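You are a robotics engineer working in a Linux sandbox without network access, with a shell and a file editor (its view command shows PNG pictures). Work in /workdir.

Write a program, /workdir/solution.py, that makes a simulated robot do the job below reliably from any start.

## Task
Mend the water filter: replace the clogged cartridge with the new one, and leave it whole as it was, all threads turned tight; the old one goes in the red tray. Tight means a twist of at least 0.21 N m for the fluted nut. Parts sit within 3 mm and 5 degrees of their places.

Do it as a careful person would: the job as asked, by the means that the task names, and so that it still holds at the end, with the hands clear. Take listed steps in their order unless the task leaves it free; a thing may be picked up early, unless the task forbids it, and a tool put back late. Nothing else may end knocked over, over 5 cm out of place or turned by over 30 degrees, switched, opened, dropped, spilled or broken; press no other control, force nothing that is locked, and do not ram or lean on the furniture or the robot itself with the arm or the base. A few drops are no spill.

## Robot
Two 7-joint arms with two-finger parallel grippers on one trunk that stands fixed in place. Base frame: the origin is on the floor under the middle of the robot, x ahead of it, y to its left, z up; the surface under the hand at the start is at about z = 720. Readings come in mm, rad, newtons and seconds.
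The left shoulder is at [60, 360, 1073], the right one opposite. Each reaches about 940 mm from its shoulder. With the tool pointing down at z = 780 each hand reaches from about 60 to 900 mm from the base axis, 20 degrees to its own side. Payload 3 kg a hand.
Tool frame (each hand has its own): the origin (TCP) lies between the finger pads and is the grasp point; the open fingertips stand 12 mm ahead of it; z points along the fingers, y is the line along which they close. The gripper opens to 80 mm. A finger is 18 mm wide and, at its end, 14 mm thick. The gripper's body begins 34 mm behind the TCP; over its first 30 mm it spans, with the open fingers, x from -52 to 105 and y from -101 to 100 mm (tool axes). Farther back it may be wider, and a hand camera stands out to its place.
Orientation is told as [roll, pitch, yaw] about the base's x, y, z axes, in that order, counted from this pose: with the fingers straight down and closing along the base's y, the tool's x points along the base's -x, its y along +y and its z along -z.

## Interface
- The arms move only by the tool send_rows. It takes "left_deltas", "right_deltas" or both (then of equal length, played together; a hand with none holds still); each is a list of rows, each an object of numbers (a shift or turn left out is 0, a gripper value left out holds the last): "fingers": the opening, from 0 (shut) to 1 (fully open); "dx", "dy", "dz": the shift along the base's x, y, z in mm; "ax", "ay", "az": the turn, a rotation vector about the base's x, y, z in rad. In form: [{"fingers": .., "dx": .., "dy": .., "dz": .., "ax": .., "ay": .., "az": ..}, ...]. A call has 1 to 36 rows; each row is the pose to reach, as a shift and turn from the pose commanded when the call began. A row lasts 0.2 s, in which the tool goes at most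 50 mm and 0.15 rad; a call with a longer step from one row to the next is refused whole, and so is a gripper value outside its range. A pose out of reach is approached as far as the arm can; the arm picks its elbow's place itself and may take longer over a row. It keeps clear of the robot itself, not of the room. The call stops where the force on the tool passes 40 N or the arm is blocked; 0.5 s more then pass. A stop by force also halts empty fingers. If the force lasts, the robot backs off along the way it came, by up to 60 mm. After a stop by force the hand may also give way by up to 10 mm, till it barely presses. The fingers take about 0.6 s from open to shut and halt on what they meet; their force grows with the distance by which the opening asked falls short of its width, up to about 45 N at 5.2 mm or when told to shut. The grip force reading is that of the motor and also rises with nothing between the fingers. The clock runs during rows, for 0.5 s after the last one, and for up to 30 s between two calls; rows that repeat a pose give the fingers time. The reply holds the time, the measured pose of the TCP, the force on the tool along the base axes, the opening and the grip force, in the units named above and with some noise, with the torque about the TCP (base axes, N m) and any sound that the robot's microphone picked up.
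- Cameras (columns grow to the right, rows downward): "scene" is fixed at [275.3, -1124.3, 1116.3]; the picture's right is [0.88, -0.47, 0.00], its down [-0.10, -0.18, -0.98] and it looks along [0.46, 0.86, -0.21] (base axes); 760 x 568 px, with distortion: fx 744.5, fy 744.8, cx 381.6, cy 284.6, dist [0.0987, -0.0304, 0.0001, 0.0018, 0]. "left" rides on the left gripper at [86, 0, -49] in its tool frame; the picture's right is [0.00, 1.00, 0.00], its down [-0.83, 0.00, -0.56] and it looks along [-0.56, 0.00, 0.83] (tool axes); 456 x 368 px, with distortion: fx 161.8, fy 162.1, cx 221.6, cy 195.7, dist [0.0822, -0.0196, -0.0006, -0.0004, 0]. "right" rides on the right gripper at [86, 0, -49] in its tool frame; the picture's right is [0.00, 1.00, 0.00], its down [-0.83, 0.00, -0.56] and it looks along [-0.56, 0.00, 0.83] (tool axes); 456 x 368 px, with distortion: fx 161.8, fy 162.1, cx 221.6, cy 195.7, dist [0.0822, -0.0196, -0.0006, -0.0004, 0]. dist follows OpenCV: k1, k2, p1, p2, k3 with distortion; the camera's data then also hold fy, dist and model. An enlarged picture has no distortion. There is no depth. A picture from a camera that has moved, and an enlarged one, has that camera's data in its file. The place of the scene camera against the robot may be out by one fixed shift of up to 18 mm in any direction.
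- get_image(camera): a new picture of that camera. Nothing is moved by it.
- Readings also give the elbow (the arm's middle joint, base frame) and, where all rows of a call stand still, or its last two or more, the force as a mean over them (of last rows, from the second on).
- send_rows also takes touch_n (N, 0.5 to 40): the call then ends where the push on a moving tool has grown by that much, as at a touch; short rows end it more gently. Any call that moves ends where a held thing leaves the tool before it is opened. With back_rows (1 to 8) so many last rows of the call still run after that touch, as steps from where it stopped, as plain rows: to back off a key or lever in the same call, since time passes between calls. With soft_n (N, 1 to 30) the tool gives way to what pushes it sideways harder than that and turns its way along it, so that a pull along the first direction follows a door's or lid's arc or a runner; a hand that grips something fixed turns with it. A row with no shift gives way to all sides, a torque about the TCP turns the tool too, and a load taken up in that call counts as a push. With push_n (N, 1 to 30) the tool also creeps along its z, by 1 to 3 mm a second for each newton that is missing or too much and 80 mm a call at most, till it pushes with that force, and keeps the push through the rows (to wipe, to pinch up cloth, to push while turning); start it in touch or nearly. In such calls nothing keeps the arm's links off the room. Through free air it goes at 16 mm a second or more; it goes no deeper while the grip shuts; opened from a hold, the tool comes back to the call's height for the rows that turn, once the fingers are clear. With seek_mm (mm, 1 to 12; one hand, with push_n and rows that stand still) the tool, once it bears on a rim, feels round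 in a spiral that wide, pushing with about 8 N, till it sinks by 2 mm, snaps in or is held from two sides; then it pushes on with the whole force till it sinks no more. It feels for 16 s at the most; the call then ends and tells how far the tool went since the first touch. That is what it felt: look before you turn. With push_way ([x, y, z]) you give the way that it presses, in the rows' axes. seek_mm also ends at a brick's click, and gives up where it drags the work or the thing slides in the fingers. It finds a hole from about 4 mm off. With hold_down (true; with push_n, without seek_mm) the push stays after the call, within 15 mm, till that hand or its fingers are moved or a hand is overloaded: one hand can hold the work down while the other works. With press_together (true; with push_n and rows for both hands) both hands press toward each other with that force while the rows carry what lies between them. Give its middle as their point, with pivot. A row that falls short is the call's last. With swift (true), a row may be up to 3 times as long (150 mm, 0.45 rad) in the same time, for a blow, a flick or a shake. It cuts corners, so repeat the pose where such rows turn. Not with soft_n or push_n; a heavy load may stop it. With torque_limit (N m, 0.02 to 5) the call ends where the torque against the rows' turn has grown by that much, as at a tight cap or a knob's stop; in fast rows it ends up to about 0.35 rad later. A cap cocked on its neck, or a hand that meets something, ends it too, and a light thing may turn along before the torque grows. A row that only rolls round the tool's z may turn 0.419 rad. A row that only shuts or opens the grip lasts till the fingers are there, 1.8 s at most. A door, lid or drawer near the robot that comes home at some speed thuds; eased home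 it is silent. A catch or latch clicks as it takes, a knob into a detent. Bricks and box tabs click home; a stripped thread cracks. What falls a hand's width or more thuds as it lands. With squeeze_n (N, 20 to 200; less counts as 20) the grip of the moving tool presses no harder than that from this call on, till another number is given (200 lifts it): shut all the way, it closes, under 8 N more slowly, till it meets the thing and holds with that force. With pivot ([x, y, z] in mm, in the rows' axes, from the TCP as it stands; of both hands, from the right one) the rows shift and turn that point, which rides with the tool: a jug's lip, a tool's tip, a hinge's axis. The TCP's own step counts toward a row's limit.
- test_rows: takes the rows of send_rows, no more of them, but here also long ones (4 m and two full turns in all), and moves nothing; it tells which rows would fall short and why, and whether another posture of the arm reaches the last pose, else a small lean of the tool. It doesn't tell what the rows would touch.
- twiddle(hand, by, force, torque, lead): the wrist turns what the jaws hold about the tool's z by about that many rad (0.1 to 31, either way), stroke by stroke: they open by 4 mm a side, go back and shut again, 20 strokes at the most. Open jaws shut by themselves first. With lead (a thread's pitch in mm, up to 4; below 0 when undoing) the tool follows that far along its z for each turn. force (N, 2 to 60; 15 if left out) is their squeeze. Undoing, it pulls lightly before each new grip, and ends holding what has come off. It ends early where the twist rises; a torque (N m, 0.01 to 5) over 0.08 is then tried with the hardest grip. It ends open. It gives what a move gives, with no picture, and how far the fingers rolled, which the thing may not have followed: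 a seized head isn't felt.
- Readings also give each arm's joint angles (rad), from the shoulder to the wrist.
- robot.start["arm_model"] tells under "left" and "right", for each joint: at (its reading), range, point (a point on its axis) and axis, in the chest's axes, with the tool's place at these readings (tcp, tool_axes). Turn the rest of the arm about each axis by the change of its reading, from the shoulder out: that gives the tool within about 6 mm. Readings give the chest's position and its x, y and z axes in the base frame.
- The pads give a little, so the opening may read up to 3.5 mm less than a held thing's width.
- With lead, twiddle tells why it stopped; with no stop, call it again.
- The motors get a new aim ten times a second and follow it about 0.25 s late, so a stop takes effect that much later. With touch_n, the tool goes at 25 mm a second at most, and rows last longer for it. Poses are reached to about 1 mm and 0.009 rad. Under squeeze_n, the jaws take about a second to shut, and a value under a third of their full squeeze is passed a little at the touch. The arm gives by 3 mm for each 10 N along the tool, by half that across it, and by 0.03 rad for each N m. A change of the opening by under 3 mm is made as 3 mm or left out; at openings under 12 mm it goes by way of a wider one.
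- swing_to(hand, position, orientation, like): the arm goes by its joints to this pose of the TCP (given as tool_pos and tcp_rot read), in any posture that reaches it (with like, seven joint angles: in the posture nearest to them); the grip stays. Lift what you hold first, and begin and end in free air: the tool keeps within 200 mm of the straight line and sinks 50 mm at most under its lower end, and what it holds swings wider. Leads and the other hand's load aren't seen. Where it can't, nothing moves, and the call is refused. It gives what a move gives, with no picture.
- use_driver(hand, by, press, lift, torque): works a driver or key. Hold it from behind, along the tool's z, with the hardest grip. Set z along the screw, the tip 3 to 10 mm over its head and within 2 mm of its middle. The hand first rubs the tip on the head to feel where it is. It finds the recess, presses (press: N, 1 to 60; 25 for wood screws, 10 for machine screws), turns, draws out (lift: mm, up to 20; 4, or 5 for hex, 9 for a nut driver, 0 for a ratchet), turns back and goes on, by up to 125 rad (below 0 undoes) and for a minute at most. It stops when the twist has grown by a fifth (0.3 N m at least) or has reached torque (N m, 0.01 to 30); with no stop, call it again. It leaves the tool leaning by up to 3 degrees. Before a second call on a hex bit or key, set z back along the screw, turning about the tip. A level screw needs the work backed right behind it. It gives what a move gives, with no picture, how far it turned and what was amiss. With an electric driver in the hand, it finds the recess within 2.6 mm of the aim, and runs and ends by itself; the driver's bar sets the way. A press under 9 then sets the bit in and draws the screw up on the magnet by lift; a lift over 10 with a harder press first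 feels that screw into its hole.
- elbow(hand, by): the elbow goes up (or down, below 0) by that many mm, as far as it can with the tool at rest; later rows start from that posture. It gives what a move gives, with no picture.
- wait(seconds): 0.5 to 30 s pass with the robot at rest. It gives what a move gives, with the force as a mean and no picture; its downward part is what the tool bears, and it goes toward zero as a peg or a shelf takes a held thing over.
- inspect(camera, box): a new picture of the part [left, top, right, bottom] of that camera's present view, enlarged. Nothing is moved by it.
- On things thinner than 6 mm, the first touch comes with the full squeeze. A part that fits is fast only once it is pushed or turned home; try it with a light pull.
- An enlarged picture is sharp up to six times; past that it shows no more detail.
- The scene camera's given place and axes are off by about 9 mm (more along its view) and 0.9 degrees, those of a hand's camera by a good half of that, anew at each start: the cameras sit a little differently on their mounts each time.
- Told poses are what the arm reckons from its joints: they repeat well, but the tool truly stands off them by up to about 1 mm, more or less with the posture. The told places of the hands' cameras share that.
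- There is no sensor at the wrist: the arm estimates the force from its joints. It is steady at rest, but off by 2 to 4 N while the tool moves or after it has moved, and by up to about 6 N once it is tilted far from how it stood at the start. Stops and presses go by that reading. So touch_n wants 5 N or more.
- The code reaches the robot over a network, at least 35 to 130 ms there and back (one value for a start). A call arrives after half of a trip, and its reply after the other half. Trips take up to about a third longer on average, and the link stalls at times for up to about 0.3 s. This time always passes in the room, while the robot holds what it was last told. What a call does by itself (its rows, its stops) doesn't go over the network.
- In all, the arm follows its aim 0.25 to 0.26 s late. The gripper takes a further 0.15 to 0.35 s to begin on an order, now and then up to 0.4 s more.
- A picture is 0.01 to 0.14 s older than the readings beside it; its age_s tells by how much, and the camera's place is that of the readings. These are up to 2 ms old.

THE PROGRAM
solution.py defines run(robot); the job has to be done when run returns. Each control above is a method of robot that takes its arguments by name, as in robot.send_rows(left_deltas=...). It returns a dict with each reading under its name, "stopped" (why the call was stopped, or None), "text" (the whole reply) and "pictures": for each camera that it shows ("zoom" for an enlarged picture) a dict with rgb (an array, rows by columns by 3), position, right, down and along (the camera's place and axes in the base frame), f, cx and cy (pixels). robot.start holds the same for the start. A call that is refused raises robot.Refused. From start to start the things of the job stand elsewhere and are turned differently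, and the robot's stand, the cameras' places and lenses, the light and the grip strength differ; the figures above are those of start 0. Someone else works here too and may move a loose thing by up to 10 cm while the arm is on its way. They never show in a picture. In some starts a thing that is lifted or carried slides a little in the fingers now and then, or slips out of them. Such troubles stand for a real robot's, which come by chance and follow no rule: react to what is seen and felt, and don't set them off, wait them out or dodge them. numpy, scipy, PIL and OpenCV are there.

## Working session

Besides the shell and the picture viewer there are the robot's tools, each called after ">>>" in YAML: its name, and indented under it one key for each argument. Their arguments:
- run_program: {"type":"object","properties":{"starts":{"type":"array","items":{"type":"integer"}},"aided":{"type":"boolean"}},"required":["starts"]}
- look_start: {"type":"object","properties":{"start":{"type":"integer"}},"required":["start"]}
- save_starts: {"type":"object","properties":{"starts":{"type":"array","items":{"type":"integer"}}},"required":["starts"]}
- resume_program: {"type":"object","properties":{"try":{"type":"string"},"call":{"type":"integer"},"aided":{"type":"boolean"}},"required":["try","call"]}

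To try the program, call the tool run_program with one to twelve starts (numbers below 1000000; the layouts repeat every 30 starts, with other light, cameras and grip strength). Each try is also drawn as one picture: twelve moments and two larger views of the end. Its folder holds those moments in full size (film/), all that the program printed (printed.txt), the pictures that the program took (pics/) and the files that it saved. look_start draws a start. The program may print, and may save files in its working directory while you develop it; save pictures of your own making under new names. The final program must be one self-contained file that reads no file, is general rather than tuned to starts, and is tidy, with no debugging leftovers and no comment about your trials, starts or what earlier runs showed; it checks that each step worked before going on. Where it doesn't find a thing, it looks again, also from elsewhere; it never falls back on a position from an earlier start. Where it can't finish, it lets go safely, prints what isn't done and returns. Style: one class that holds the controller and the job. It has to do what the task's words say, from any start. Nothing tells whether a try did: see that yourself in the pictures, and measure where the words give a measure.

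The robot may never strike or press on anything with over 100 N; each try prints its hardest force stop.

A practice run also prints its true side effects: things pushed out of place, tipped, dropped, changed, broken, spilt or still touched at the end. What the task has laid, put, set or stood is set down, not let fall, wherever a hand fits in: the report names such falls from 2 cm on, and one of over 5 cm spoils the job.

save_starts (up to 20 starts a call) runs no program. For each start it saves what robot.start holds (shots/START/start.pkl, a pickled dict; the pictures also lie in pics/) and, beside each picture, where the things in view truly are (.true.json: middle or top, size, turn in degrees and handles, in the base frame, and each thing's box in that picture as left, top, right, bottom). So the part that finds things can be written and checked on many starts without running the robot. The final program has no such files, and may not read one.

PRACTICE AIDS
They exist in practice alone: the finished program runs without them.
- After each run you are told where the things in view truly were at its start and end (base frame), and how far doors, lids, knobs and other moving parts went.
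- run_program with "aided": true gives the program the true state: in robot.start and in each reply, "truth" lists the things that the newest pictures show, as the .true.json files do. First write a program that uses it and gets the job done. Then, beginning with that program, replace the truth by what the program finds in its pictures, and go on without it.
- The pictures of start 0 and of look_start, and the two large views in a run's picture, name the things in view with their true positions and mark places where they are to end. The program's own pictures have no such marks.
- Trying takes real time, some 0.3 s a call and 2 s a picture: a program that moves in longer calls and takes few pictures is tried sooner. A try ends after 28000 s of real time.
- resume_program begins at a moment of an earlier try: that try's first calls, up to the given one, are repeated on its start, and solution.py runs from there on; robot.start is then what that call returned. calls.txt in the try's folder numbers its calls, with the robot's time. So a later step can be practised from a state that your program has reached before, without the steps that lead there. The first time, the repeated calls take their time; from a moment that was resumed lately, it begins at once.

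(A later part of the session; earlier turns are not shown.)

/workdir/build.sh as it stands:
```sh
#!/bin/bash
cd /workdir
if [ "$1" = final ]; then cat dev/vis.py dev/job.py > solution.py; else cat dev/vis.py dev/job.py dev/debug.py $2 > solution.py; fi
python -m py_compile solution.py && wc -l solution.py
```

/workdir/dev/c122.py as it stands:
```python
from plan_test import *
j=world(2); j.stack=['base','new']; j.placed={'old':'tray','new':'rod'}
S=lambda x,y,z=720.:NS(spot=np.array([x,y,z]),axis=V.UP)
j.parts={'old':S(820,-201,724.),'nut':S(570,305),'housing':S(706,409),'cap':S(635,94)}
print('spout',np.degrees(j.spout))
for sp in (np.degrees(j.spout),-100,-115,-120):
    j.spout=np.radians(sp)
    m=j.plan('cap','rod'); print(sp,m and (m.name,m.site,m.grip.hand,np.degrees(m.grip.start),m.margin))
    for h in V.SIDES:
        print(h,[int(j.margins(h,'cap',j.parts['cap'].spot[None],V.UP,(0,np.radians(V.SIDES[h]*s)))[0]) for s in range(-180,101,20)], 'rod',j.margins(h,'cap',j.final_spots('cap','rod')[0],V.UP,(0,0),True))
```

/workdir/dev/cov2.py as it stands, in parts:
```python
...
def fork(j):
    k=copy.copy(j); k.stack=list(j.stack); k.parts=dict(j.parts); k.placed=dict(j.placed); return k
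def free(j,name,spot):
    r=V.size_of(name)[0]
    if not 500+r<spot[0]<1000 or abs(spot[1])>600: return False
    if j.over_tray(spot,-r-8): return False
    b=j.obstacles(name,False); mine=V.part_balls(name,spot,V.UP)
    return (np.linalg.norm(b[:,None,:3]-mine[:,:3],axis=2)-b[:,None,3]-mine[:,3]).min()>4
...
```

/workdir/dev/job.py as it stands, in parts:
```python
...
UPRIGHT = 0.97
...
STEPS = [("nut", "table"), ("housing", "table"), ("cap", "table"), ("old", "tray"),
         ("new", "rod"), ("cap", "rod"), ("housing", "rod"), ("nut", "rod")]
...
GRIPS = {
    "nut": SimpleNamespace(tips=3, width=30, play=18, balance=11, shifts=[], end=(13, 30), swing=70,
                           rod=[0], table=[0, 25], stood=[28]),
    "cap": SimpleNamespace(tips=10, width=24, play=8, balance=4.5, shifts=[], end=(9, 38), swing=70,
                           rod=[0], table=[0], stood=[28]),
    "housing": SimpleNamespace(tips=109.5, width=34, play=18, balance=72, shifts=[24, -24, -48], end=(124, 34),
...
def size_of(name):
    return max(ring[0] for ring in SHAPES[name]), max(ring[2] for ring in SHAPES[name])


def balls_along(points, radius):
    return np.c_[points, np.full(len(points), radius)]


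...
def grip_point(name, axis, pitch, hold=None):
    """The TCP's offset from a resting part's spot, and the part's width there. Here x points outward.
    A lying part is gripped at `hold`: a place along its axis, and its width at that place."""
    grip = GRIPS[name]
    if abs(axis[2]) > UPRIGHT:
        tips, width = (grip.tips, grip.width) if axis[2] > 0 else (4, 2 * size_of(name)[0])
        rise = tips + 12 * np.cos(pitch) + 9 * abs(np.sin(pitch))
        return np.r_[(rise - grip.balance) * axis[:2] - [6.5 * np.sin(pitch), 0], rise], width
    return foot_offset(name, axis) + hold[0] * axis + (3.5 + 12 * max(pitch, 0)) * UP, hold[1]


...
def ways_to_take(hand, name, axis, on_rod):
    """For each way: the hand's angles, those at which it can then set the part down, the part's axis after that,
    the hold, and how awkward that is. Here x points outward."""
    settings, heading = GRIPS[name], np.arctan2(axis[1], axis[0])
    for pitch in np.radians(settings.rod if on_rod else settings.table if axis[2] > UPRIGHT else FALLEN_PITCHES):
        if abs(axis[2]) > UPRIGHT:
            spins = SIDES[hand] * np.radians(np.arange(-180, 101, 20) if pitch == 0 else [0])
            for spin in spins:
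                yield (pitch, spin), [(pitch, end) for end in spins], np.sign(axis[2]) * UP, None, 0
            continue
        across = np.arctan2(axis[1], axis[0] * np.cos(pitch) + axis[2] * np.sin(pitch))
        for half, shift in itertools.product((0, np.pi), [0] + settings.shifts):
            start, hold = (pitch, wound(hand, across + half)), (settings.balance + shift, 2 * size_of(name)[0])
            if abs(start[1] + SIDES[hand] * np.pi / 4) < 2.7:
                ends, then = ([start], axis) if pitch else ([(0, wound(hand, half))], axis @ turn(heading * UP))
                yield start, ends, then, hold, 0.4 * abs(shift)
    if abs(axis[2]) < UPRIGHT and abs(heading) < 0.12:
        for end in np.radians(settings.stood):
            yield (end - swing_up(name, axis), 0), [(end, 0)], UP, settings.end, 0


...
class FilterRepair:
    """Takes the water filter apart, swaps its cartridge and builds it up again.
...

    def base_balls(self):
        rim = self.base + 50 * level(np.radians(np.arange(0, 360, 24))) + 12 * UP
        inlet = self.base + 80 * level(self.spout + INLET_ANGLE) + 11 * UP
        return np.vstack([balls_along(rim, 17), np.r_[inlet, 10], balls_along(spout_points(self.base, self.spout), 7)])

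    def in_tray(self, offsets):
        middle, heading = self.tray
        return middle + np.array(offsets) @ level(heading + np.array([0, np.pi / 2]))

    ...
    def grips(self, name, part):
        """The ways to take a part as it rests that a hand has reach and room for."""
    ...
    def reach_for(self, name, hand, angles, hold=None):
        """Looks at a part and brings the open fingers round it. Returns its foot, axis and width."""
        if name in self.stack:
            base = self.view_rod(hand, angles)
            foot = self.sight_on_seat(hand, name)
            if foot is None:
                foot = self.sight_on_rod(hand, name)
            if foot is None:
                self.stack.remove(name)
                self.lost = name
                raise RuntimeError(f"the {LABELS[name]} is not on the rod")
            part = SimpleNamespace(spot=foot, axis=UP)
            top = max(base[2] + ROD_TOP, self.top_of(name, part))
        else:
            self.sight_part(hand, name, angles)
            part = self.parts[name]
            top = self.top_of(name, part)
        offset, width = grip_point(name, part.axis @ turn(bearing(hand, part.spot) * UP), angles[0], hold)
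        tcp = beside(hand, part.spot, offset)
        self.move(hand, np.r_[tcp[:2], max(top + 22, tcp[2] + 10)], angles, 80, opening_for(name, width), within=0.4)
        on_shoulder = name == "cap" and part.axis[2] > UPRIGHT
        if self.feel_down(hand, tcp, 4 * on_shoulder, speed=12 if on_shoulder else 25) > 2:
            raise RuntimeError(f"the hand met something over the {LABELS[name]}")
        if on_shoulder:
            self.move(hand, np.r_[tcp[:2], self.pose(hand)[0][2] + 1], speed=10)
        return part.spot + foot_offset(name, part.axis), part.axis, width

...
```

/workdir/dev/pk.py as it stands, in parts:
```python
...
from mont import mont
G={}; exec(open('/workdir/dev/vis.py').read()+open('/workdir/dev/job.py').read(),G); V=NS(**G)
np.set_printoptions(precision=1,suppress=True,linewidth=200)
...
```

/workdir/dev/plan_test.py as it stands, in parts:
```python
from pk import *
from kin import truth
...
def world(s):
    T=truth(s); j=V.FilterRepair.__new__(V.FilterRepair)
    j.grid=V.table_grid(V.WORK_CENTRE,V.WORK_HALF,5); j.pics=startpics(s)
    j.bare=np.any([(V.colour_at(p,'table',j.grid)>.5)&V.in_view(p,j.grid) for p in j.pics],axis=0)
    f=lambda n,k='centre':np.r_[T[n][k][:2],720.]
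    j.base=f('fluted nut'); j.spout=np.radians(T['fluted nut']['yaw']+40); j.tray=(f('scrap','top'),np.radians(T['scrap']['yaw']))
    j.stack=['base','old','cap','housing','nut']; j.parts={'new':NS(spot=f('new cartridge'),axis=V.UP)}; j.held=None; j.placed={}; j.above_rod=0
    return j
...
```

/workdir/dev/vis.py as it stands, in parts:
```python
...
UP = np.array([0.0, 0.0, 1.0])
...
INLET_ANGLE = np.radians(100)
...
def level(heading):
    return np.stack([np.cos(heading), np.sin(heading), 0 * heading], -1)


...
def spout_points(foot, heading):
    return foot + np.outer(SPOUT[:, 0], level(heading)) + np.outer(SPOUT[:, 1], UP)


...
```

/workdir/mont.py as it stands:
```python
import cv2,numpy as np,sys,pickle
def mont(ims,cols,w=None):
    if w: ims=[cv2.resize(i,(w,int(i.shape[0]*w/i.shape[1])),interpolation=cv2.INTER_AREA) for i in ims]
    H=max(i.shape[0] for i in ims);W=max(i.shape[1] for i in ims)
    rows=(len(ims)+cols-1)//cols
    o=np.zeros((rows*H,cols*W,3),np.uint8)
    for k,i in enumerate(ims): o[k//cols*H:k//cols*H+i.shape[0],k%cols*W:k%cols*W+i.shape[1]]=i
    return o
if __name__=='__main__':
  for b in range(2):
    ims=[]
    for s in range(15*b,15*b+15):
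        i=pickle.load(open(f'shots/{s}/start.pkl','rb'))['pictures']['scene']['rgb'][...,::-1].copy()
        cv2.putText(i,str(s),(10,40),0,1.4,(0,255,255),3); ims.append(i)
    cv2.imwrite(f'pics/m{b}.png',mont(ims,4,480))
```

```bash
cd /workdir/dev; cp job.py job_v5.py; cp vis.py vis_v5.py; python - <<'EOF'
s=open('job.py').read()
def rep(a,b):
    global s
    assert s.count(a)==1,a
    s=s.replace(a,b)
rep('''                           rod=[0], table=[0], stood=[28]),''','''                           rod=[0], table=[0, 15, 28], stood=[28]),''')
rep('''    A lying part is gripped at `hold`: a place along its axis, and its width at that place."""
    grip = GRIPS[name]
    if abs(axis[2]) > UPRIGHT:
        tips, width = (grip.tips, grip.width) if axis[2] > 0 else (4, 2 * size_of(name)[0])
''','''    A lying part is gripped at `hold`: a place along its axis, and its width at that place.
    An upside-down part is gripped by its rim, and so is the cap if the hand is pitched."""
    grip = GRIPS[name]
    if abs(axis[2]) > UPRIGHT:
        tips, width = grip.tips, grip.width
        if axis[2] < 0 or (name == "cap" and pitch > 0):
            tips, width = 4 if axis[2] < 0 else 2, 2 * size_of(name)[0]
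''')
rep('''        on_shoulder = name == "cap" and part.axis[2] > UPRIGHT
''','''        on_shoulder = name == "cap" and width == GRIPS[name].width
''')
rep('''    def base_balls(self):
        rim = self.base + 50 * level(np.radians(np.arange(0, 360, 24))) + 12 * UP
        inlet = self.base + 80 * level(self.spout + INLET_ANGLE) + 11 * UP
        return np.vstack([balls_along(rim, 17), np.r_[inlet, 10], balls_along(spout_points(self.base, self.spout), 7)])
''','''    def base_balls(self):
        """Balls for the disc, the inlet and the spout, with the space under the spout: no hand can rise from there."""
        rim = self.base + 50 * level(np.radians(np.arange(0, 360, 24))) + 12 * UP
        inlet = self.base + 80 * level(self.spout + INLET_ANGLE) + 11 * UP
        spout = spout_points(self.base, self.spout)
        under = [spout[[-3, -1]] - drop * UP for drop in (20, 40, 60, 80, 100)]
        return np.vstack([balls_along(rim, 17), np.r_[inlet, 10], balls_along(np.vstack([spout, *under]), 7)])
''')
open('job.py','w').write(s)
EOF
python c122.py; (timeout 560 python cov2.py 0 2 > /tmp/c0.txt 2>&1 & timeout 560 python cov2.py 1 2 > /tmp/c1.txt 2>&1; wait); cat /tmp/c0.txt /tmp/c1.txt | grep -v '^[0-9]* new'
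```

```text
spout -107.0
-107.0 ('cap', 'table', 'right', array([28., -0.]), np.float64(9.71371266532774))
left [-7, -7, -7, -7, -7, -7, -7, -7, -7, -7, -7, -7, -7, -7, -7] rod [30.]
right [-7, -7, -7, -7, -7, -7, -7, -7, -7, -7, -7, -7, -7, -7, -7] rod [-240.6]
-100 ('cap', 'table', 'right', array([28., -0.]), np.float64(9.71371266532774))
left [-7, -4, -7, -7, -7, -4, -7, -7, -7, -7, -4, -7, -7, -7, -4] rod [30.]
right [-7, -7, -4, -7, -7, -7, -7, -5, -7, -7, -7, -5, -7, -7, -7] rod [-240.6]
-115 ('cap', 'table', 'right', array([28., -0.]), np.float64(7.484680449835594))
left [-7, -7, -7, -7, -7, -7, -7, -7, -7, -7, -7, -7, -7, -7, -7] rod [30.]
right [-7, -7, -7, -7, -7, -7, -7, -7, -7, -7, -7, -7, -7, -7, -7] rod [-240.6]
-120 ('cap', 'table', 'right', array([28., -0.]), np.float64(5.818235832410016))
left [-7, -7, -7, -7, -5, -7, -7, -7, -7, -7, -7, -7, -7, -7, -7] rod [30.]
right [-7, -7, -7, -7, -7, -7, -7, -7, -7, -7, -7, -7, -7, -7, -7] rod [-240.6]
26 nut [644. -17.] base [728. -17.] spout -58 reach [695, 677] []
{'new': [169, 8], 'cap': [144, 0], 'housing': [166, 0], 'nut': [144, 1]}
25 cap [ 705. -141.] base [757.   9.] spout -97 reach [816, 681] []
29 nut [683.  61.] base [668. 145.] spout -63 reach [691, 751] []
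29 nut [681.  51.] base [668. 145.] spout -63 reach [693, 744] []
{'new': [172, 15], 'cap': [141, 1], 'housing': [144, 0], 'nut': [147, 2]}
```

```bash
cd /workdir; ls runs | tail -15; ls runs/023_start122; wc -l runs/023_start122/calls.txt; tail -n 110 runs/023_start122/calls.txt | cut -c1-150 | head -60; cat runs/023_start122/printed.txt
```

```text
022_start73
022_start74
023_start112
023_start113
023_start114
023_start115
023_start116
023_start117
023_start118
023_start119
023_start120
023_start121
023_start122
023_start123
024_start122
calls.txt
film
film.png
pics
printed.txt
solution.py
377 runs/023_start122/calls.txt
268 661.6 s send_rows
269 661.6 s inspect
270 664.1 s send_rows
271 665.0 s send_rows
272 665.1 s inspect
273 667.1 s send_rows
274 668.1 s send_rows
275 668.1 s inspect
276 670.8 s send_rows
277 674.5 s send_rows
278 675.5 s send_rows
279 675.5 s inspect
280 676.6 s send_rows
281 680.1 s send_rows
282 683.3 s send_rows
283 683.3 s inspect
284 685.9 s send_rows
285 688.0 s send_rows
286 688.1 s inspect
287 690.9 s send_rows
288 693.2 s send_rows
289 693.3 s inspect
290 693.5 s inspect
291 695.8 s send_rows
292 696.8 s send_rows
293 696.8 s inspect
294 699.4 s send_rows
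295 700.4 s send_rows
296 700.5 s inspect
297 702.5 s send_rows
298 703.5 s send_rows
299 703.5 s inspect
300 706.2 s send_rows
301 709.8 s send_rows
302 710.7 s send_rows
303 710.8 s inspect
304 711.9 s send_rows
305 715.5 s send_rows
306 717.8 s send_rows
307 717.9 s inspect
308 720.4 s send_rows
309 722.5 s send_rows
310 722.6 s inspect
311 725.2 s send_rows
312 727.5 s send_rows
313 727.6 s inspect
314 727.8 s inspect
315 730.1 s send_rows
316 731.1 s send_rows
317 731.1 s inspect
318 733.6 s send_rows
319 734.5 s send_rows
320 734.6 s inspect
321 736.6 s send_rows
322 737.6 s send_rows
323 737.6 s inspect
324 740.5 s send_rows
325 744.0 s send_rows
326 745.0 s send_rows
327 745.0 s inspect
Stopped: no hand can move the sealing cap. Not done: sealing cap to the rod, housing to the rod, fluted nut to the rod.
```

```bash
cd /workdir; cat > /tmp/resume.py <<'EOF'


_init = FilterRepair.__init__


def _resumed(self, robot):
    _init(self, robot)
    self.stack = ["base", "new"]
    self.placed = {"old": "tray", "new": "rod"}


FilterRepair.__init__ = _resumed
STEPS[:] = STEPS[5:]
EOF
./build.sh x /tmp/resume.py
```

```text
1657 solution.py
```

>>> resume_program:
  try: "023_start122"
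  call: 279
  aided: true

```text
start 122: the program ran to its end; ended at 1175 s after 214 calls; force stops 0; side effects: none; picture: runs/025_start122/film.png
truly, at the start (base frame, mm): water filter base middle [690.0, 226.0, 802.0], turned -147.0 degrees; new cartridge middle [885.0, 172.0, 762.0], turned -115.0 degrees; sealing cap middle [700.0, 248.0, 840.0], turned -147.0 degrees; clear filter housing middle [700.0, 248.0, 810.0], turned -147.0 degrees; fluted nut middle [700.0, 248.0, 880.0], turned -147.0 degrees; clogged cartridge middle [700.0, 248.0, 790.0], turned -147.0 degrees; scrap top [833.0, -207.0, 724.0], turned -117.0 degrees
truly, at the end (base frame, mm): water filter base middle [690.0, 226.0, 802.0], turned -147.0 degrees; new cartridge middle [700.0, 247.0, 790.0], turned -113.0 degrees; sealing cap middle [700.0, 247.0, 840.0], turned -145.0 degrees; clear filter housing middle [700.0, 248.0, 810.0], turned -147.0 degrees; fluted nut middle [700.0, 248.0, 880.0], turned -170.0 degrees; clogged cartridge middle [820.0, -201.0, 766.0], turned 170.0 degrees; scrap top [833.0, -207.0, 724.0], turned -117.0 degrees
```

```bash
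cd /workdir; cp dev/solution_023.py solution.py; grep -v "fit p\|posture" runs/025_start122/log.txt | cut -c1-260 | head -70
```

```text
[676s #1]    truth water filter base [690.0, 226.0, 802.0] 0 -147.0
[676s #1]    truth new cartridge [700.0, 247.0, 790.0] 0 -113.0
[676s #1]    truth sealing cap [635.0, 94.0, 727.0] 0 -158.0
[676s #1]    truth clear filter housing [706.0, 409.0, 782.0] 0 -133.0
[676s #1]    truth fluted nut [570.0, 305.0, 728.0] 0 -150.0
[676s #1]    truth clogged cartridge [820.0, -201.0, 766.0] 0 170.0
[676s #1]    truth red tray [833.0, -207.0, 735.0] 0 -117.0
[676s #1]    truth leaflet [1140.0, -147.0, 853.0] 0 -69.0
[676s #2] find_base ()
[688s #11] calibrate (left)
[708s #24]    mount [-0.00 -3.67 1.71] [-0.15 0.22 0.24] foot [699.9 247.2 719.1] (0.56,0.61,0.68,0.54,0.68,0.80)
[708s #24] calibrate (right)
[734s #38]    mount [1.71 1.22 8.6] [0.16 0.39 0.29] foot [700.2 249.1 718.6] (0.68,0.56,0.65,0.61,0.57,0.72)
[734s #38] bring (cap,rod)
[734s #38] search_table (nut)
[749s #44] identify (nut,[630.7 99.5 745.0])
[755s #48] identify (nut,[632.4 76.2 745.0])
[759s #51] identify (nut,[572.5 299.8 745.0])
[765s #54] search_table (housing)
[775s #59] identify (housing,[698.9 404.7 831.0])
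[780s #63] search_table (cap)
[790s #68] identify (cap,[630.7 100.0 745.0])
[795s #72] search_table (old)
[805s #77] identify (old,[840.8 -194.7 745.0])
[808s #80] plan (cap,rod) -> {name=cap grip={hand=right start=[0.49 -0.00] axis=[0.00 0.00 1.00] hold=None margin=9.71 strain=0.00} site=table spot=[585.0 5.0 720.0] angles=[0.49 -0.00] merit=905.99 margin=9.71} 
[808s #80] take (cap,{hand=right start=[0.49 -0.00] axis=[0.00 0.00 1.00] hold=None margin=9.71 strain=0.00})
[808s #80] sight_part (right,cap,[0.49 -0.00])
[824s #88] feel_down (right,[632.1 93.4 735.7],0) -> 0.41 
[831s #91] set_down ({name=cap grip={hand=right start=[0.49 -0.00] axis=[0.00 0.00 1.00] hold=None margin=9.71 strain=0.00} site=table spot=[585.0 5.0 720.0] angles=[0.49 -0.00] merit=905.99 margin=9.71})
[839s #94]    truth sealing cap [587.0, 6.0, 773.0] 0 -169.0
[839s #94] gauge_load () -> None {name=cap grip={hand=right start=[0.49 -0.00] axis=[0.00 0.00 1.00] hold=None margin=9.71 strain=0.00} width=38 foot=[3.11 0.98 18.0] axis=[-0.46 0.00 -0.89] planned_axis=[-0.47 0.00 -0.88]}
[844s #96]    send_rows {'touch_n': 6} STOP stopped in row 8 (right hand): the force on the tool changed by as much as was asked; the commanded pose now lies on the row's line, as far along as the tool got pos [583.2, 4.0, 736.1] F [0.5, -0.6, 0.7] T [-0.09, 0
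[844s #96] feel_down (right,[582.2 3.50 737.4],7) -> -1.26 
[846s #98] sight_part (right,cap,[0.49 -0.00])
[847s #100]    truth sealing cap [590.0, 6.0, 727.0] 0 -168.0
[847s #100] plan (cap,rod) -> {name=cap grip={hand=left start=[0.00 0.00] axis=[0.00 0.00 1.00] hold=None margin=28.47 strain=0.00} site=rod spot=[700.2 249.1 833.0] angles=[0.00 0.00] merit=158.47 margin=28.47} 
[847s #100] take (cap,{hand=left start=[0.00 0.00] axis=[0.00 0.00 1.00] hold=None margin=28.47 strain=0.00})
[847s #100] sight_part (left,cap,[0.00 0.00])
[870s #109] feel_down (left,[589.6 6.7 741.7],4) -> -1.14 
[877s #113] thread_on ({name=cap grip={hand=left start=[0.00 0.00] axis=[0.00 0.00 1.00] hold=None margin=28.47 strain=0.00} site=rod spot=[700.2 249.1 833.0] angles=[0.00 0.00] merit=158.47 margin=28.47})
[880s #116]    truth sealing cap [660.0, 159.0, 906.0] 0 -153.0
[880s #117] gauge_load () -> None {name=cap grip={hand=left start=[0.00 0.00] axis=[0.00 0.00 1.00] hold=None margin=28.47 strain=0.00} width=24 foot=[0.19 -0.15 21.1] axis=[0.01 -0.00 -1.00] planned_axis=[0.00 0.00 -1.00]}
[891s #122]    send_rows {'touch_n': 7} STOP stopped in row 23 (left hand): the force on the tool changed by as much as was asked; the commanded pose now lies on the row's line, as far along as the tool got pos [699.6, 248.6, 853.8] F [0.6, 0.5, 1.7] T [-0.12,
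[891s #122] slide_down (left,[699.3 247.9 853.6]) -> True 
[895s #126]    truth sealing cap [700.0, 247.0, 840.0] 0 -145.0
[895s #127] bring (housing,rod)
[895s #127] plan (housing,rod) -> {name=housing grip={hand=left start=[0.00 0.00] axis=[0.00 0.00 1.00] hold=None margin=30.00 strain=0.00} site=rod spot=[699.8 247.3 748.0] angles=[0.00 0.00] merit=160.00 margin=30.00} 
[895s #127] take (housing,{hand=left start=[0.00 0.00] axis=[0.00 0.00 1.00] hold=None margin=30.00 strain=0.00})
[895s #127] sight_part (left,housing,[0.00 0.00])
[905s #134] feel_down (left,[705.0 409.0 841.3],0) -> -0.18 
[912s #137] thread_on ({name=housing grip={hand=left start=[0.00 0.00] axis=[0.00 0.00 1.00] hold=None margin=30.00 strain=0.00} site=rod spot=[699.8 247.3 748.0] angles=[0.00 0.00] merit=160.00 margin=30.00})
[916s #140]    truth clear filter housing [660.0, 158.0, 960.0] 0 -156.0
[916s #141] gauge_load () -> None {name=housing grip={hand=left start=[0.00 0.00] axis=[0.00 0.00 1.00] hold=None margin=30.00 strain=0.00} width=34 foot=[-0.07 0.01 121.6] axis=[-0.01 0.00 -1.00] planned_axis=[0.00 0.00 -1.00]}
[933s #147]    send_rows {'touch_n': 7} STOP stopped in row 26 (left hand): the force on the tool changed by as much as was asked; the commanded pose now lies on the row's line, as far along as the tool got pos [699.1, 247.4, 869.1] F [1.0, 0.7, 0.4] T [0.04, 
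[933s #147] slide_down (left,[698.9 247.4 868.6]) -> True 
[938s #151]    truth clear filter housing [700.0, 248.0, 810.0] 0 -147.0
[938s #152] bring (nut,rod)
[938s #152] plan (nut,rod) -> {name=nut grip={hand=left start=[0.00 0.00] axis=[0.00 0.00 1.00] hold=None margin=30.00 strain=0.00} site=rod spot=[699.9 247.6 872.0] angles=[0.00 0.00] merit=160.00 margin=30.00} 
[938s #152] take (nut,{hand=left start=[0.00 0.00] axis=[0.00 0.00 1.00] hold=None margin=30.00 strain=0.00})
[938s #152] sight_part (left,nut,[0.00 0.00])
[952s #159] feel_down (left,[569.9 305.0 734.6],0) -> 0.18 
[958s #162] thread_on ({name=nut grip={hand=left start=[0.00 0.00] axis=[0.00 0.00 1.00] hold=None margin=30.00 strain=0.00} site=rod spot=[699.9 247.6 872.0] angles=[0.00 0.00] merit=160.00 margin=30.00})
[961s #165]    truth fluted nut [658.0, 158.0, 907.0] 0 -169.0
[961s #166] gauge_load () -> None {name=nut grip={hand=left start=[0.00 0.00] axis=[0.00 0.00 1.00] hold=None margin=30.00 strain=0.00} width=30 foot=[0.84 0.02 15.3] axis=[0.00 0.00 -1.00] planned_axis=[0.00 0.00 -1.00]}
[969s #171] slide_down (left,[699.7 247.5 894.9]) -> True 
[973s #175]    truth clear filter housing [701.0, 248.0, 810.0] 0 -147.0
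[973s #175]    truth fluted nut [700.0, 248.0, 888.0] 0 -163.0
[978s #180] feel_down (left,[699.8 247.9 893.7],0) -> 0.07 
[1044s #181]    twiddle {'hand': 'left', 'by': 31, 'force': 20, 'torque': 0.18, 'lead': 1.25} STOP None pos [699.7, 248.1, 892.7] F [1.2, 0.9, 0.8] T [-0.04, 0.16, 0.4] gap 43.5 ['fingers rolled: 19.548', 'strokes: 7']
[1107s #182]    twiddle {'hand': 'left', 'by': 31, 'force': 20, 'torque': 0.18, 'lead': 1.25} STOP None pos [699.5, 248.6, 890.2] F [1.8, 0.4, 0.9] T [0.04, -0.04, 0.19] gap 42.3 ['fingers rolled: 15.708', 'strokes: 6']
```

View /workdir/runs/025_start122/film.png

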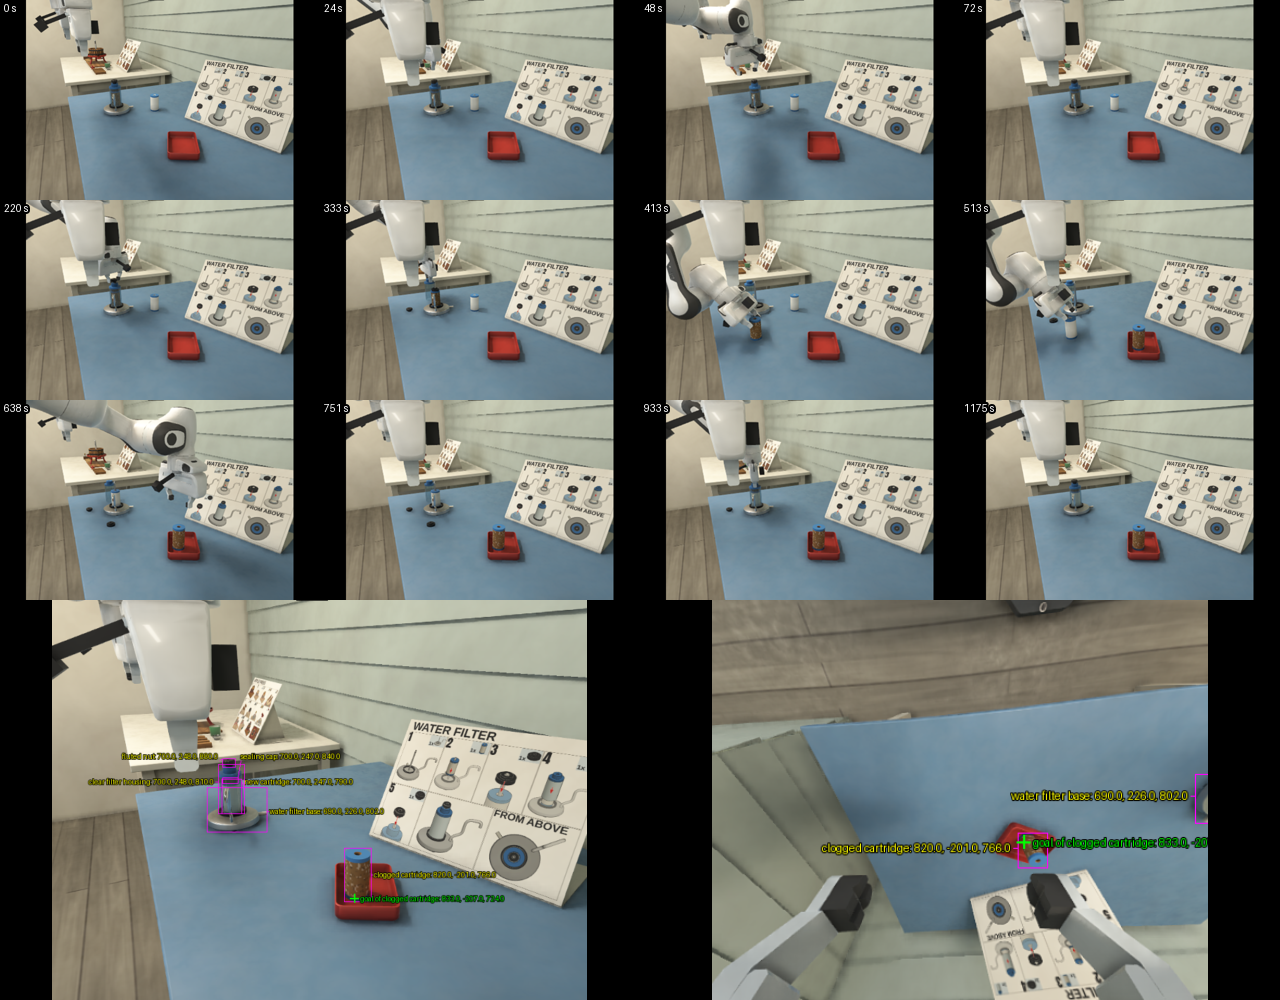

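```bash
cd /workdir/dev; sed 's#dev/job.py#dev/job_v5.py#' pk.py > pk5.py; sed 's/from pk import/from pk5 import/' plan_test.py > plan_test5.py; (python plan_test.py > /tmp/pn.txt 2>&1 & python plan_test5.py > /tmp/po.txt 2>&1; wait); cut -d' ' -f1,5- /tmp/pn.txt | sed 's/ [0-9.]*$//' > /tmp/a; cut -d' ' -f1,5- /tmp/po.txt | sed 's/ [0-9.]*$//' > /tmp/b; diff /tmp/b /tmp/a; echo; cat /tmp/a
```

```text
0 nut>ta:L0 hou>ta:L0 cap>ta:L0 old>tr:R45 new>ro:L45 cap>ro:L0 hou>ro:L0 nut>ro:L0
1 nut>ta:R0 hou>ta:R0 cap>ta:L0 old>tr:R45 new>ro:L45 cap>ro:L0 hou>ro:L0 nut>ro:R0
2 nut>ta:L0 hou>ta:L0 cap>ta:L0 old>tr:R40m8 new>ta:L15m10 new>ro:R40m8 cap>ro:L0 hou>ro:L0 nut>ro:L0
3 nut>ta:R0 hou>ta:R0 cap>ta:R0 old>tr:L45 new>ro:L45 cap>ro:R0 hou>ro:R0 nut>ro:R0
4 nut>ta:L0 hou>ta:L0 cap>ta:L0 old>tr:L45 new>ro:L45 cap>ro:L0 hou>ro:L0 nut>ro:L0
5 nut>ta:L0 hou>ta:L0 cap>ta:L0 old>tr:L45 new>ta:L25m6 new>ro:L40 cap>ro:L0 hou>ro:L0 nut>ro:L0
6 nut>ta:L0 hou>ta:L0 cap>ta:L0 old>tr:L45 new>ro:L45 cap>ro:L0 hou>ro:L0 nut>ro:L0
7 nut>ta:R0 hou>ta:R0 cap>ta:L0 old>tr:R40m16 new>ro:L45m14 cap>ro:L0 hou>ro:R0 nut>ro:R0
8 nut>ta:R0 hou>ta:R10 cap>ta:R0 old>tr:R45 new>ro:L45 cap>ro:R0 hou>ro:R10 nut>ro:R0
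9 nut>ta:L0 hou>ta:L10 cap>ta:L0 old>tr:L40 new>ro:R45m17 cap>ro:L0 hou>ro:L10 nut>ro:L0
10 nut>ta:L0 hou>ta:L10 cap>ta:L0 old>tr:R40m20 new>ro:L45 cap>ro:L0 hou>ro:L10 nut>ro:L0
11 nut>ta:R0 hou>ta:R10 cap>ta:R0 old>ta:L40 old>tr:R0 new>ro:L40 cap>ro:R0 hou>ro:L10 nut>ro:R0
12 nut>ta:R0 hou>ta:R0 cap>ta:R0 old>ta:L45 old>tr:R0 new>ro:L45 cap>ro:R0 hou>ro:R0 nut>ro:R0
13 nut>ta:R0m9 hou>ta:R10 cap>ta:R0m8 old>tr:R45 new>ro:L40 cap>ro:R0m8 hou>ro:R10 nut>ro:R0m9
14 nut>ta:L0 hou>ta:L0 cap>ta:L0 old>tr:R45m18 new>ro:R45m18 cap>ro:L0 hou>ro:L0 nut>ro:L0
15 nut>ta:L0 hou>ta:R0 cap>ta:L0 old>tr:R40m9 new>ro:L45 cap>ro:L0 hou>ro:R0 nut>ro:L0
16 nut>ta:L0 hou>ta:R10 cap>ta:L0 old>ta:L40 old>tr:R35 new>ro:L45 cap>ro:L0 hou>ro:L0 nut>ro:L0
17 nut>ta:L0 hou>ta:R0 cap>ta:R0 old>tr:L45 new>ro:L45 cap>ro:R0 hou>ro:R0 nut>ro:L0
18 nut>ta:L0 hou>ta:R0 cap>ta:L0 old>tr:R40 new>ro:R45 cap>ro:L0 hou>ro:L0 nut>ro:L0
19 nut>ta:L0 hou>ta:L0 cap>ta:L0 old>tr:R40 new>ro:L45 cap>ro:L0 hou>ro:L0 nut>ro:L0
20 nut>ta:L0 hou>ta:L10 cap>ta:L0 old>tr:R45 new>ro:R45 cap>ro:L0 hou>ro:L10 nut>ro:L0
21 nut>ta:R0 hou>ta:R0 cap>ta:L0 old>tr:R40 new>ro:R45 cap>ro:L0 hou>ro:L0 nut>ro:R0
22 nut>ta:L0 hou>ta:L0 cap>ta:L0 old>ta:L45 old>tr:R0 new>ro:L45 cap>ro:L0 hou>ro:L0 nut>ro:L0
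23 nut>ta:L0 hou>ta:R10 cap>ta:L0 old>ta:L45 old>tr:R0 new>ro:L45 cap>ro:L0 hou>ro:L0 nut>ro:L0
24 nut>ta:R0 hou>ta:R10 cap>ta:L0 old>tr:R45 new>ro:L45 cap>ro:L0 hou>ro:L0 nut>ro:R0
25 nut>ta:L0 hou>ta:L10 cap>ta:R0 old>tr:L45 new>ro:L40 cap>ro:R0 hou>ro:L10 nut>ro:R0
26 nut>ta:L0 hou>ta:R0 cap>ta:L0 old>tr:R45 new>ro:L45 cap>ro:L0 hou>ro:R0 nut>ro:R0
27 nut>ta:L0 hou>ta:L0 cap>ta:L0 old>tr:L45 new>ro:L40 cap>ro:L0 hou>ro:L0 nut>ro:L0
28 nut>ta:L0 hou>ta:L0 cap>ta:L0 old>tr:L45 new>ro:L45 cap>ro:L0 hou>ro:L0 nut>ro:L0
29 nut>ta:R0 hou>ta:L0 cap>ta:L0 old>ta:L40 old>tr:R0 new>ro:L40 cap>ro:L0 hou>ro:L0 nut>ro:R0
```

```bash
cd /workdir/dev; cat > cov3.py <<'EOF'
from cov2 import *
import pk,re
src=open('vis.py').read()+open('job.py').read()
def variant(*reps):
    s=src
    for a,b in reps:
        assert s.count(a)==1,a
        s=s.replace(a,b)
    G={}; exec(s,G); return G
A=variant()
B=variant(('rod=[0], table=[0, 25]','rod=[0], table=[0, 15, 28]'))
C=variant(('rod=[0], table=[0, 25]','rod=[0], table=[0, 8, 15, 28]'),('if pitch == 0 else [0])','if pitch < 0.15 else [0])'))
D=variant(('rod=[0], table=[0, 25]','rod=[0], table=[0, 15, 28]'),('if pitch == 0 else [0])','if pitch < 0.3 else [0])'))
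rng=np.random.default_rng(2)
for kind in ('up','down','edge'):
    cnt=np.zeros(4,int); n=0
    for s in range(0,30,2):
        j=world(s); j.stack=['base','old','cap','housing']
        for _ in range(14):
            spot=j.base+np.sqrt(rng.uniform(82**2,160**2))*V.level(rng.uniform(0,6.283))
            if not free(j,'nut',spot): continue
            ax={'up':V.UP,'down':-V.UP,'edge':(V.level(rng.uniform(0,7))+V.UP)/2**.5}[kind]
            n+=1
            for i,G in enumerate((A,B,C,D)):
                k=G['FilterRepair'].__new__(G['FilterRepair']); vars(k).update(vars(fork(j)))
                k.parts['nut']=NS(spot=spot,axis=ax)
                cnt[i]+=any(True for g in k.grips('nut',k.parts['nut']))
    print(kind,n,cnt,flush=True)
EOF
timeout 560 python cov3.py
```

```text
up 189 [108 107 107 107]
down 198 [127 127 134 135]
edge 189 [68 68 68 68]
```

```bash
cd /workdir/dev; cat > cov4.py <<'EOF'
from cov2 import *
rng=np.random.default_rng(2)
im=np.full((900,1350,3),255,np.uint8)
for c,kind in enumerate(('up','down','edge')):
    cnt=np.zeros(3,int); n=0
    for s in range(0,30,2):
        j=world(s)
        for _ in range(24):
            j.stack=['base','old','cap','housing']
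            spot=j.base+np.sqrt(rng.uniform(82**2,200**2))*V.level(rng.uniform(0,6.283))
            if not free(j,'nut',spot): continue
            ax={'up':V.UP,'down':-V.UP,'edge':(V.level(rng.uniform(0,7))+V.UP)/2**.5}[kind]
            n+=1
            for i,st in enumerate((['base','old','cap','housing'],['base'],None)):
                k=fork(j); k.parts['nut']=NS(spot=spot,axis=ax)
                if st: k.stack=st
                else: k.base=np.array([-2000.,0,720])
                ok=any(True for g in k.grips('nut',k.parts['nut'])); cnt[i]+=ok
                if i<2:
                    d=spot-j.base; cv2.circle(im,(int(225+450*c-d[1]),int(225+450*i-d[0])),4,(0,160,0) if ok else (0,0,255),-1)
                elif not ok:
                    for i in (0,1): cv2.circle(im,(int(225+450*c-d[1]),int(225+450*i-d[0])),6,(0,0,0),1)
    print(kind,n,cnt,flush=True)
cv2.imwrite('/tmp/a.png',im)
EOF
timeout 560 python cov4.py; cat drops.py | head -30; python drops.py 2>&1 | tail -60
```

```text
up 339 [204 216 259]
down 333 [198 213 265]
edge 336 [179 195 233]
import re,glob,sys,numpy as np
N={'nut':'fluted nut','cap':'sealing cap','housing':'clear filter housing','old':'clogged cartridge','new':'new cartridge'}
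rows=[]
for d in sorted(glob.glob('/workdir/runs/0[12]*_start*')):
    try: L=open(d+'/log.txt').read().split('\n')
    except FileNotFoundError: continue
    base=None; held=None; truth={}
    for i,l in enumerate(L):
        m=re.search(r'truth (.*) \[(.*)\] (\S+) (\S+)',l)
        if m:
            truth[m[1]]=np.array(eval(m[2]))
            if m[1]=='fluted nut' and base is None: base=truth[m[1]]
        m=re.search(r'\] take \((\w+),',l)
        if m: held=m[1]
        f='FORCED DROP' in l; n='STOP' in l and 'left the tool' in l
        if f or n:
            pos=np.array(eval(re.search(r'(\[\d[^\]]*\]) [\d.]+$',l)[1] if f else re.search(r'pos (\[[^\]]*\])',l)[1]))
            end=None
            for k in L[i+1:]:
                if '] take (' in k: break
                m=re.search(r'truth '+N[held]+r' \[(.*)\] (\S+) (\S+)',k)
                if m: end=np.array(eval(m[1])); tilt=m[2]
            r=np.hypot(*(pos-base)[:2])
            rows.append((held,round(r),f"{d[-11:].strip('/s')} {'F' if f else 'N'} z{pos[2]-720:.0f} -> "+('?' if end is None else f"moved {np.hypot(*(end-pos)[:2]):.0f} r {np.hypot(*(end-base)[:2]):.0f} z {end[2]-720:.0f} tilt {tilt}")))
for r in sorted(rows):
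    if len(sys.argv)<2 or r[0] in sys.argv: print(*r)
housing 338 016_start10 F z258 -> ?
housing 339 018_start50 F z98 -> moved 82 r 367 z 29 tilt 90
housing 352 019_start55 F z232 -> moved 127 r 355 z 29 tilt 90
housing 377 022_start55 F z210 -> moved 105 r 359 z 29 tilt 90
new 63 014_start15 F z256 -> moved 97 r 148 z 42 tilt 0
new 76 018_start46 F z254 -> ?
new 80 016_start30 F z255 -> moved 278 r 220 z 20 tilt 90
new 89 018_start44 F z256 -> moved 63 r 134 z 42 tilt 0
new 96 016_start35 F z254 -> moved 82 r 45 z 78 tilt 23
new 96 019_start35 F z254 -> moved 85 r 143 z 20 tilt 90
new 112 022_start72 F z255 -> moved 16 r 96 z 42 tilt 0
new 126 019_start32 F z252 -> moved 111 r 162 z 20 tilt 90
new 138 018_start44 F z144 -> moved 8 r 131 z 42 tilt 0
new 144 016_start8 F z216 -> ?
new 145 022_start68 F z164 -> moved 84 r 147 z 20 tilt 90
new 166 022_start32 F z255 -> moved 62 r 184 z 42 tilt 0
new 170 016_start32 F z254 -> moved 115 r 79 z 38 tilt 115
new 222 016_start39 F z141 -> moved 5 r 217 z 42 tilt 0
new 287 011_start22 N z152 -> ?
new 305 015_start4 N z162 -> moved 68 r 355 z 20 tilt 90
new 310 016_start43 F z142 -> ?
new 311 016_start43 F z229 -> ?
nut 15 022_start73 F z193 -> moved 787 r 802 z -660 tilt 90
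nut 39 015_start21 F z193 -> moved 82 r 97 z 8 tilt 180
nut 39 022_start69 F z194 -> moved 199 r 231 z 8 tilt 0
nut 48 018_start51 F z193 -> moved 512 r 551 z -706 tilt 90
nut 56 018_start48 F z192 -> moved 872 r 867 z -712 tilt 0
nut 61 015_start8 F z192 -> moved 194 r 251 z 14 tilt 90
nut 61 016_start8 F z193 -> moved 104 r 159 z 8 tilt 180
nut 62 014_start8 F z192 -> moved 160 r 222 z 8 tilt 180
nut 62 018_start47 N z194 -> moved 1682 r 1742 z -706 tilt 90
nut 65 015_start20 F z193 -> moved 88 r 110 z 8 tilt 0
nut 66 014_start14 F z192 -> moved 67 r 105 z 8 tilt 0
nut 66 022_start71 F z193 -> moved 1050 r 1116 z -706 tilt 90
nut 70 016_start39 F z192 -> moved 146 r 215 z 14 tilt 90
nut 71 019_start53 F z193 -> moved 170 r 241 z 8 tilt 0
nut 71 022_start53 F z192 -> moved 138 r 151 z -706 tilt 90
nut 72 018_start42 F z193 -> moved 1070 r 1108 z -706 tilt 90
nut 72 018_start53 F z193 -> moved 202 r 274 z 8 tilt 0
nut 96 018_start52 F z142 -> moved 2 r 97 z 8 tilt 0
nut 109 24_start122 N z194 -> ?
nut 118 014_start15 F z193 -> moved 19 r 98 z 8 tilt 0
nut 125 018_start52 F z194 -> moved 28 r 97 z 8 tilt 0
nut 131 022_start69 F z193 -> moved 212 r 255 z 8 tilt 180
nut 140 016_start23 N z77 -> moved 45 r 184 z 14 tilt 90
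nut 141 016_start31 F z193 -> moved 63 r 164 z 8 tilt 180
nut 142 015_start3 N z87 -> ?
nut 143 019_start53 N z59 -> moved 12 r 131 z 8 tilt 0
nut 143 019_start63 N z60 -> moved 2 r 143 z 8 tilt 0
nut 145 018_start45 N z103 -> moved 22 r 147 z 8 tilt 180
nut 151 016_start39 F z197 -> moved 151 r 284 z 8 tilt 180
old 4 022_start67 F z217 -> ?
old 6 022_start66 F z192 -> moved 7 r 1 z 70 tilt 0
old 88 015_start25 F z255 -> moved 179 r 148 z 20 tilt 90
old 89 018_start46 F z255 -> moved 98 r 158 z 20 tilt 90
old 185 018_start46 F z113 -> moved 39 r 153 z 20 tilt 90
old 204 019_start53 N z135 -> moved 4 r 203 z 42 tilt 0
old 218 016_start41 F z255 -> moved 82 r 136 z 42 tilt 0
old 241 014_start14 F z255 -> moved 120 r 121 z 42 tilt 0
old 331 015_start24 F z255 -> moved 118 r 213 z 42 tilt 0
```

View /tmp/a.png

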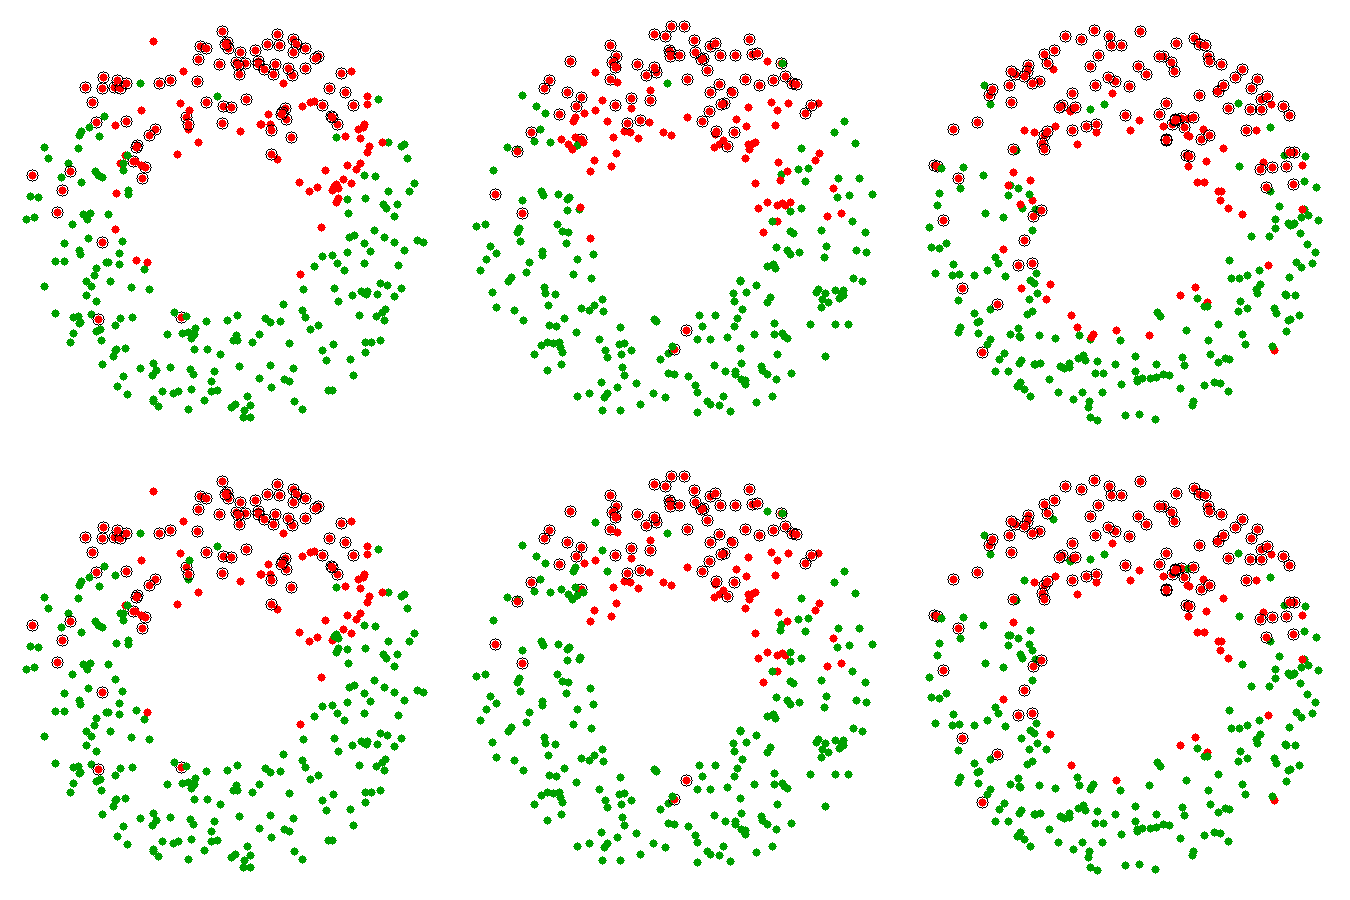

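```bash
cd /workdir/dev; python - <<'EOF'
s=open('job.py').read()
a='''        if axis[2] < 0 or (name == "cap" and pitch > 0):
            tips, width = 4 if axis[2] < 0 else 2, 2 * size_of(name)[0]
'''
b='''        if axis[2] < 0:
            tips, width = 4, 2 * size_of(name)[0]
        elif name == "cap" and pitch > 0:
            tips, width = 2, 2 * size_of(name)[0]
'''
assert s.count(a)==1
open('job.py','w').write(s.replace(a,b))
EOF
cd ..; ./build.sh final; cp solution.py dev/solution_026.py; diff dev/solution_023.py solution.py; awk 'length>120' solution.py | wc -l; grep -n "truth\|open(\|pickle\|_log" solution.py
```

```text
1517 solution.py
494c494
<                            rod=[0], table=[0], stood=[28]),
---
>                            rod=[0], table=[0, 15, 28], stood=[28]),
604c604,605
<     A lying part is gripped at `hold`: a place along its axis, and its width at that place."""
---
>     A lying part is gripped at `hold`: a place along its axis, and its width at that place.
>     An upside-down part is gripped by its rim, and so is the cap if the hand is pitched."""
607c608,612
<         tips, width = (grip.tips, grip.width) if axis[2] > 0 else (4, 2 * size_of(name)[0])
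---
>         tips, width = grip.tips, grip.width
>         if axis[2] < 0:
>             tips, width = 4, 2 * size_of(name)[0]
>         elif name == "cap" and pitch > 0:
>             tips, width = 2, 2 * size_of(name)[0]
1038a1044
>         """Balls for the disc, the inlet and the spout, with the space under the spout: no hand can rise from there."""
1041c1047,1049
<         return np.vstack([balls_along(rim, 17), np.r_[inlet, 10], balls_along(spout_points(self.base, self.spout), 7)])
---
>         spout = spout_points(self.base, self.spout)
>         under = [spout[[-3, -1]] - drop * UP for drop in (20, 40, 60, 80, 100)]
>         return np.vstack([balls_along(rim, 17), np.r_[inlet, 10], balls_along(np.vstack([spout, *under]), 7)])
1227c1235
<         on_shoulder = name == "cap" and part.axis[2] > UPRIGHT
---
>         on_shoulder = name == "cap" and width == GRIPS[name].width
0
```

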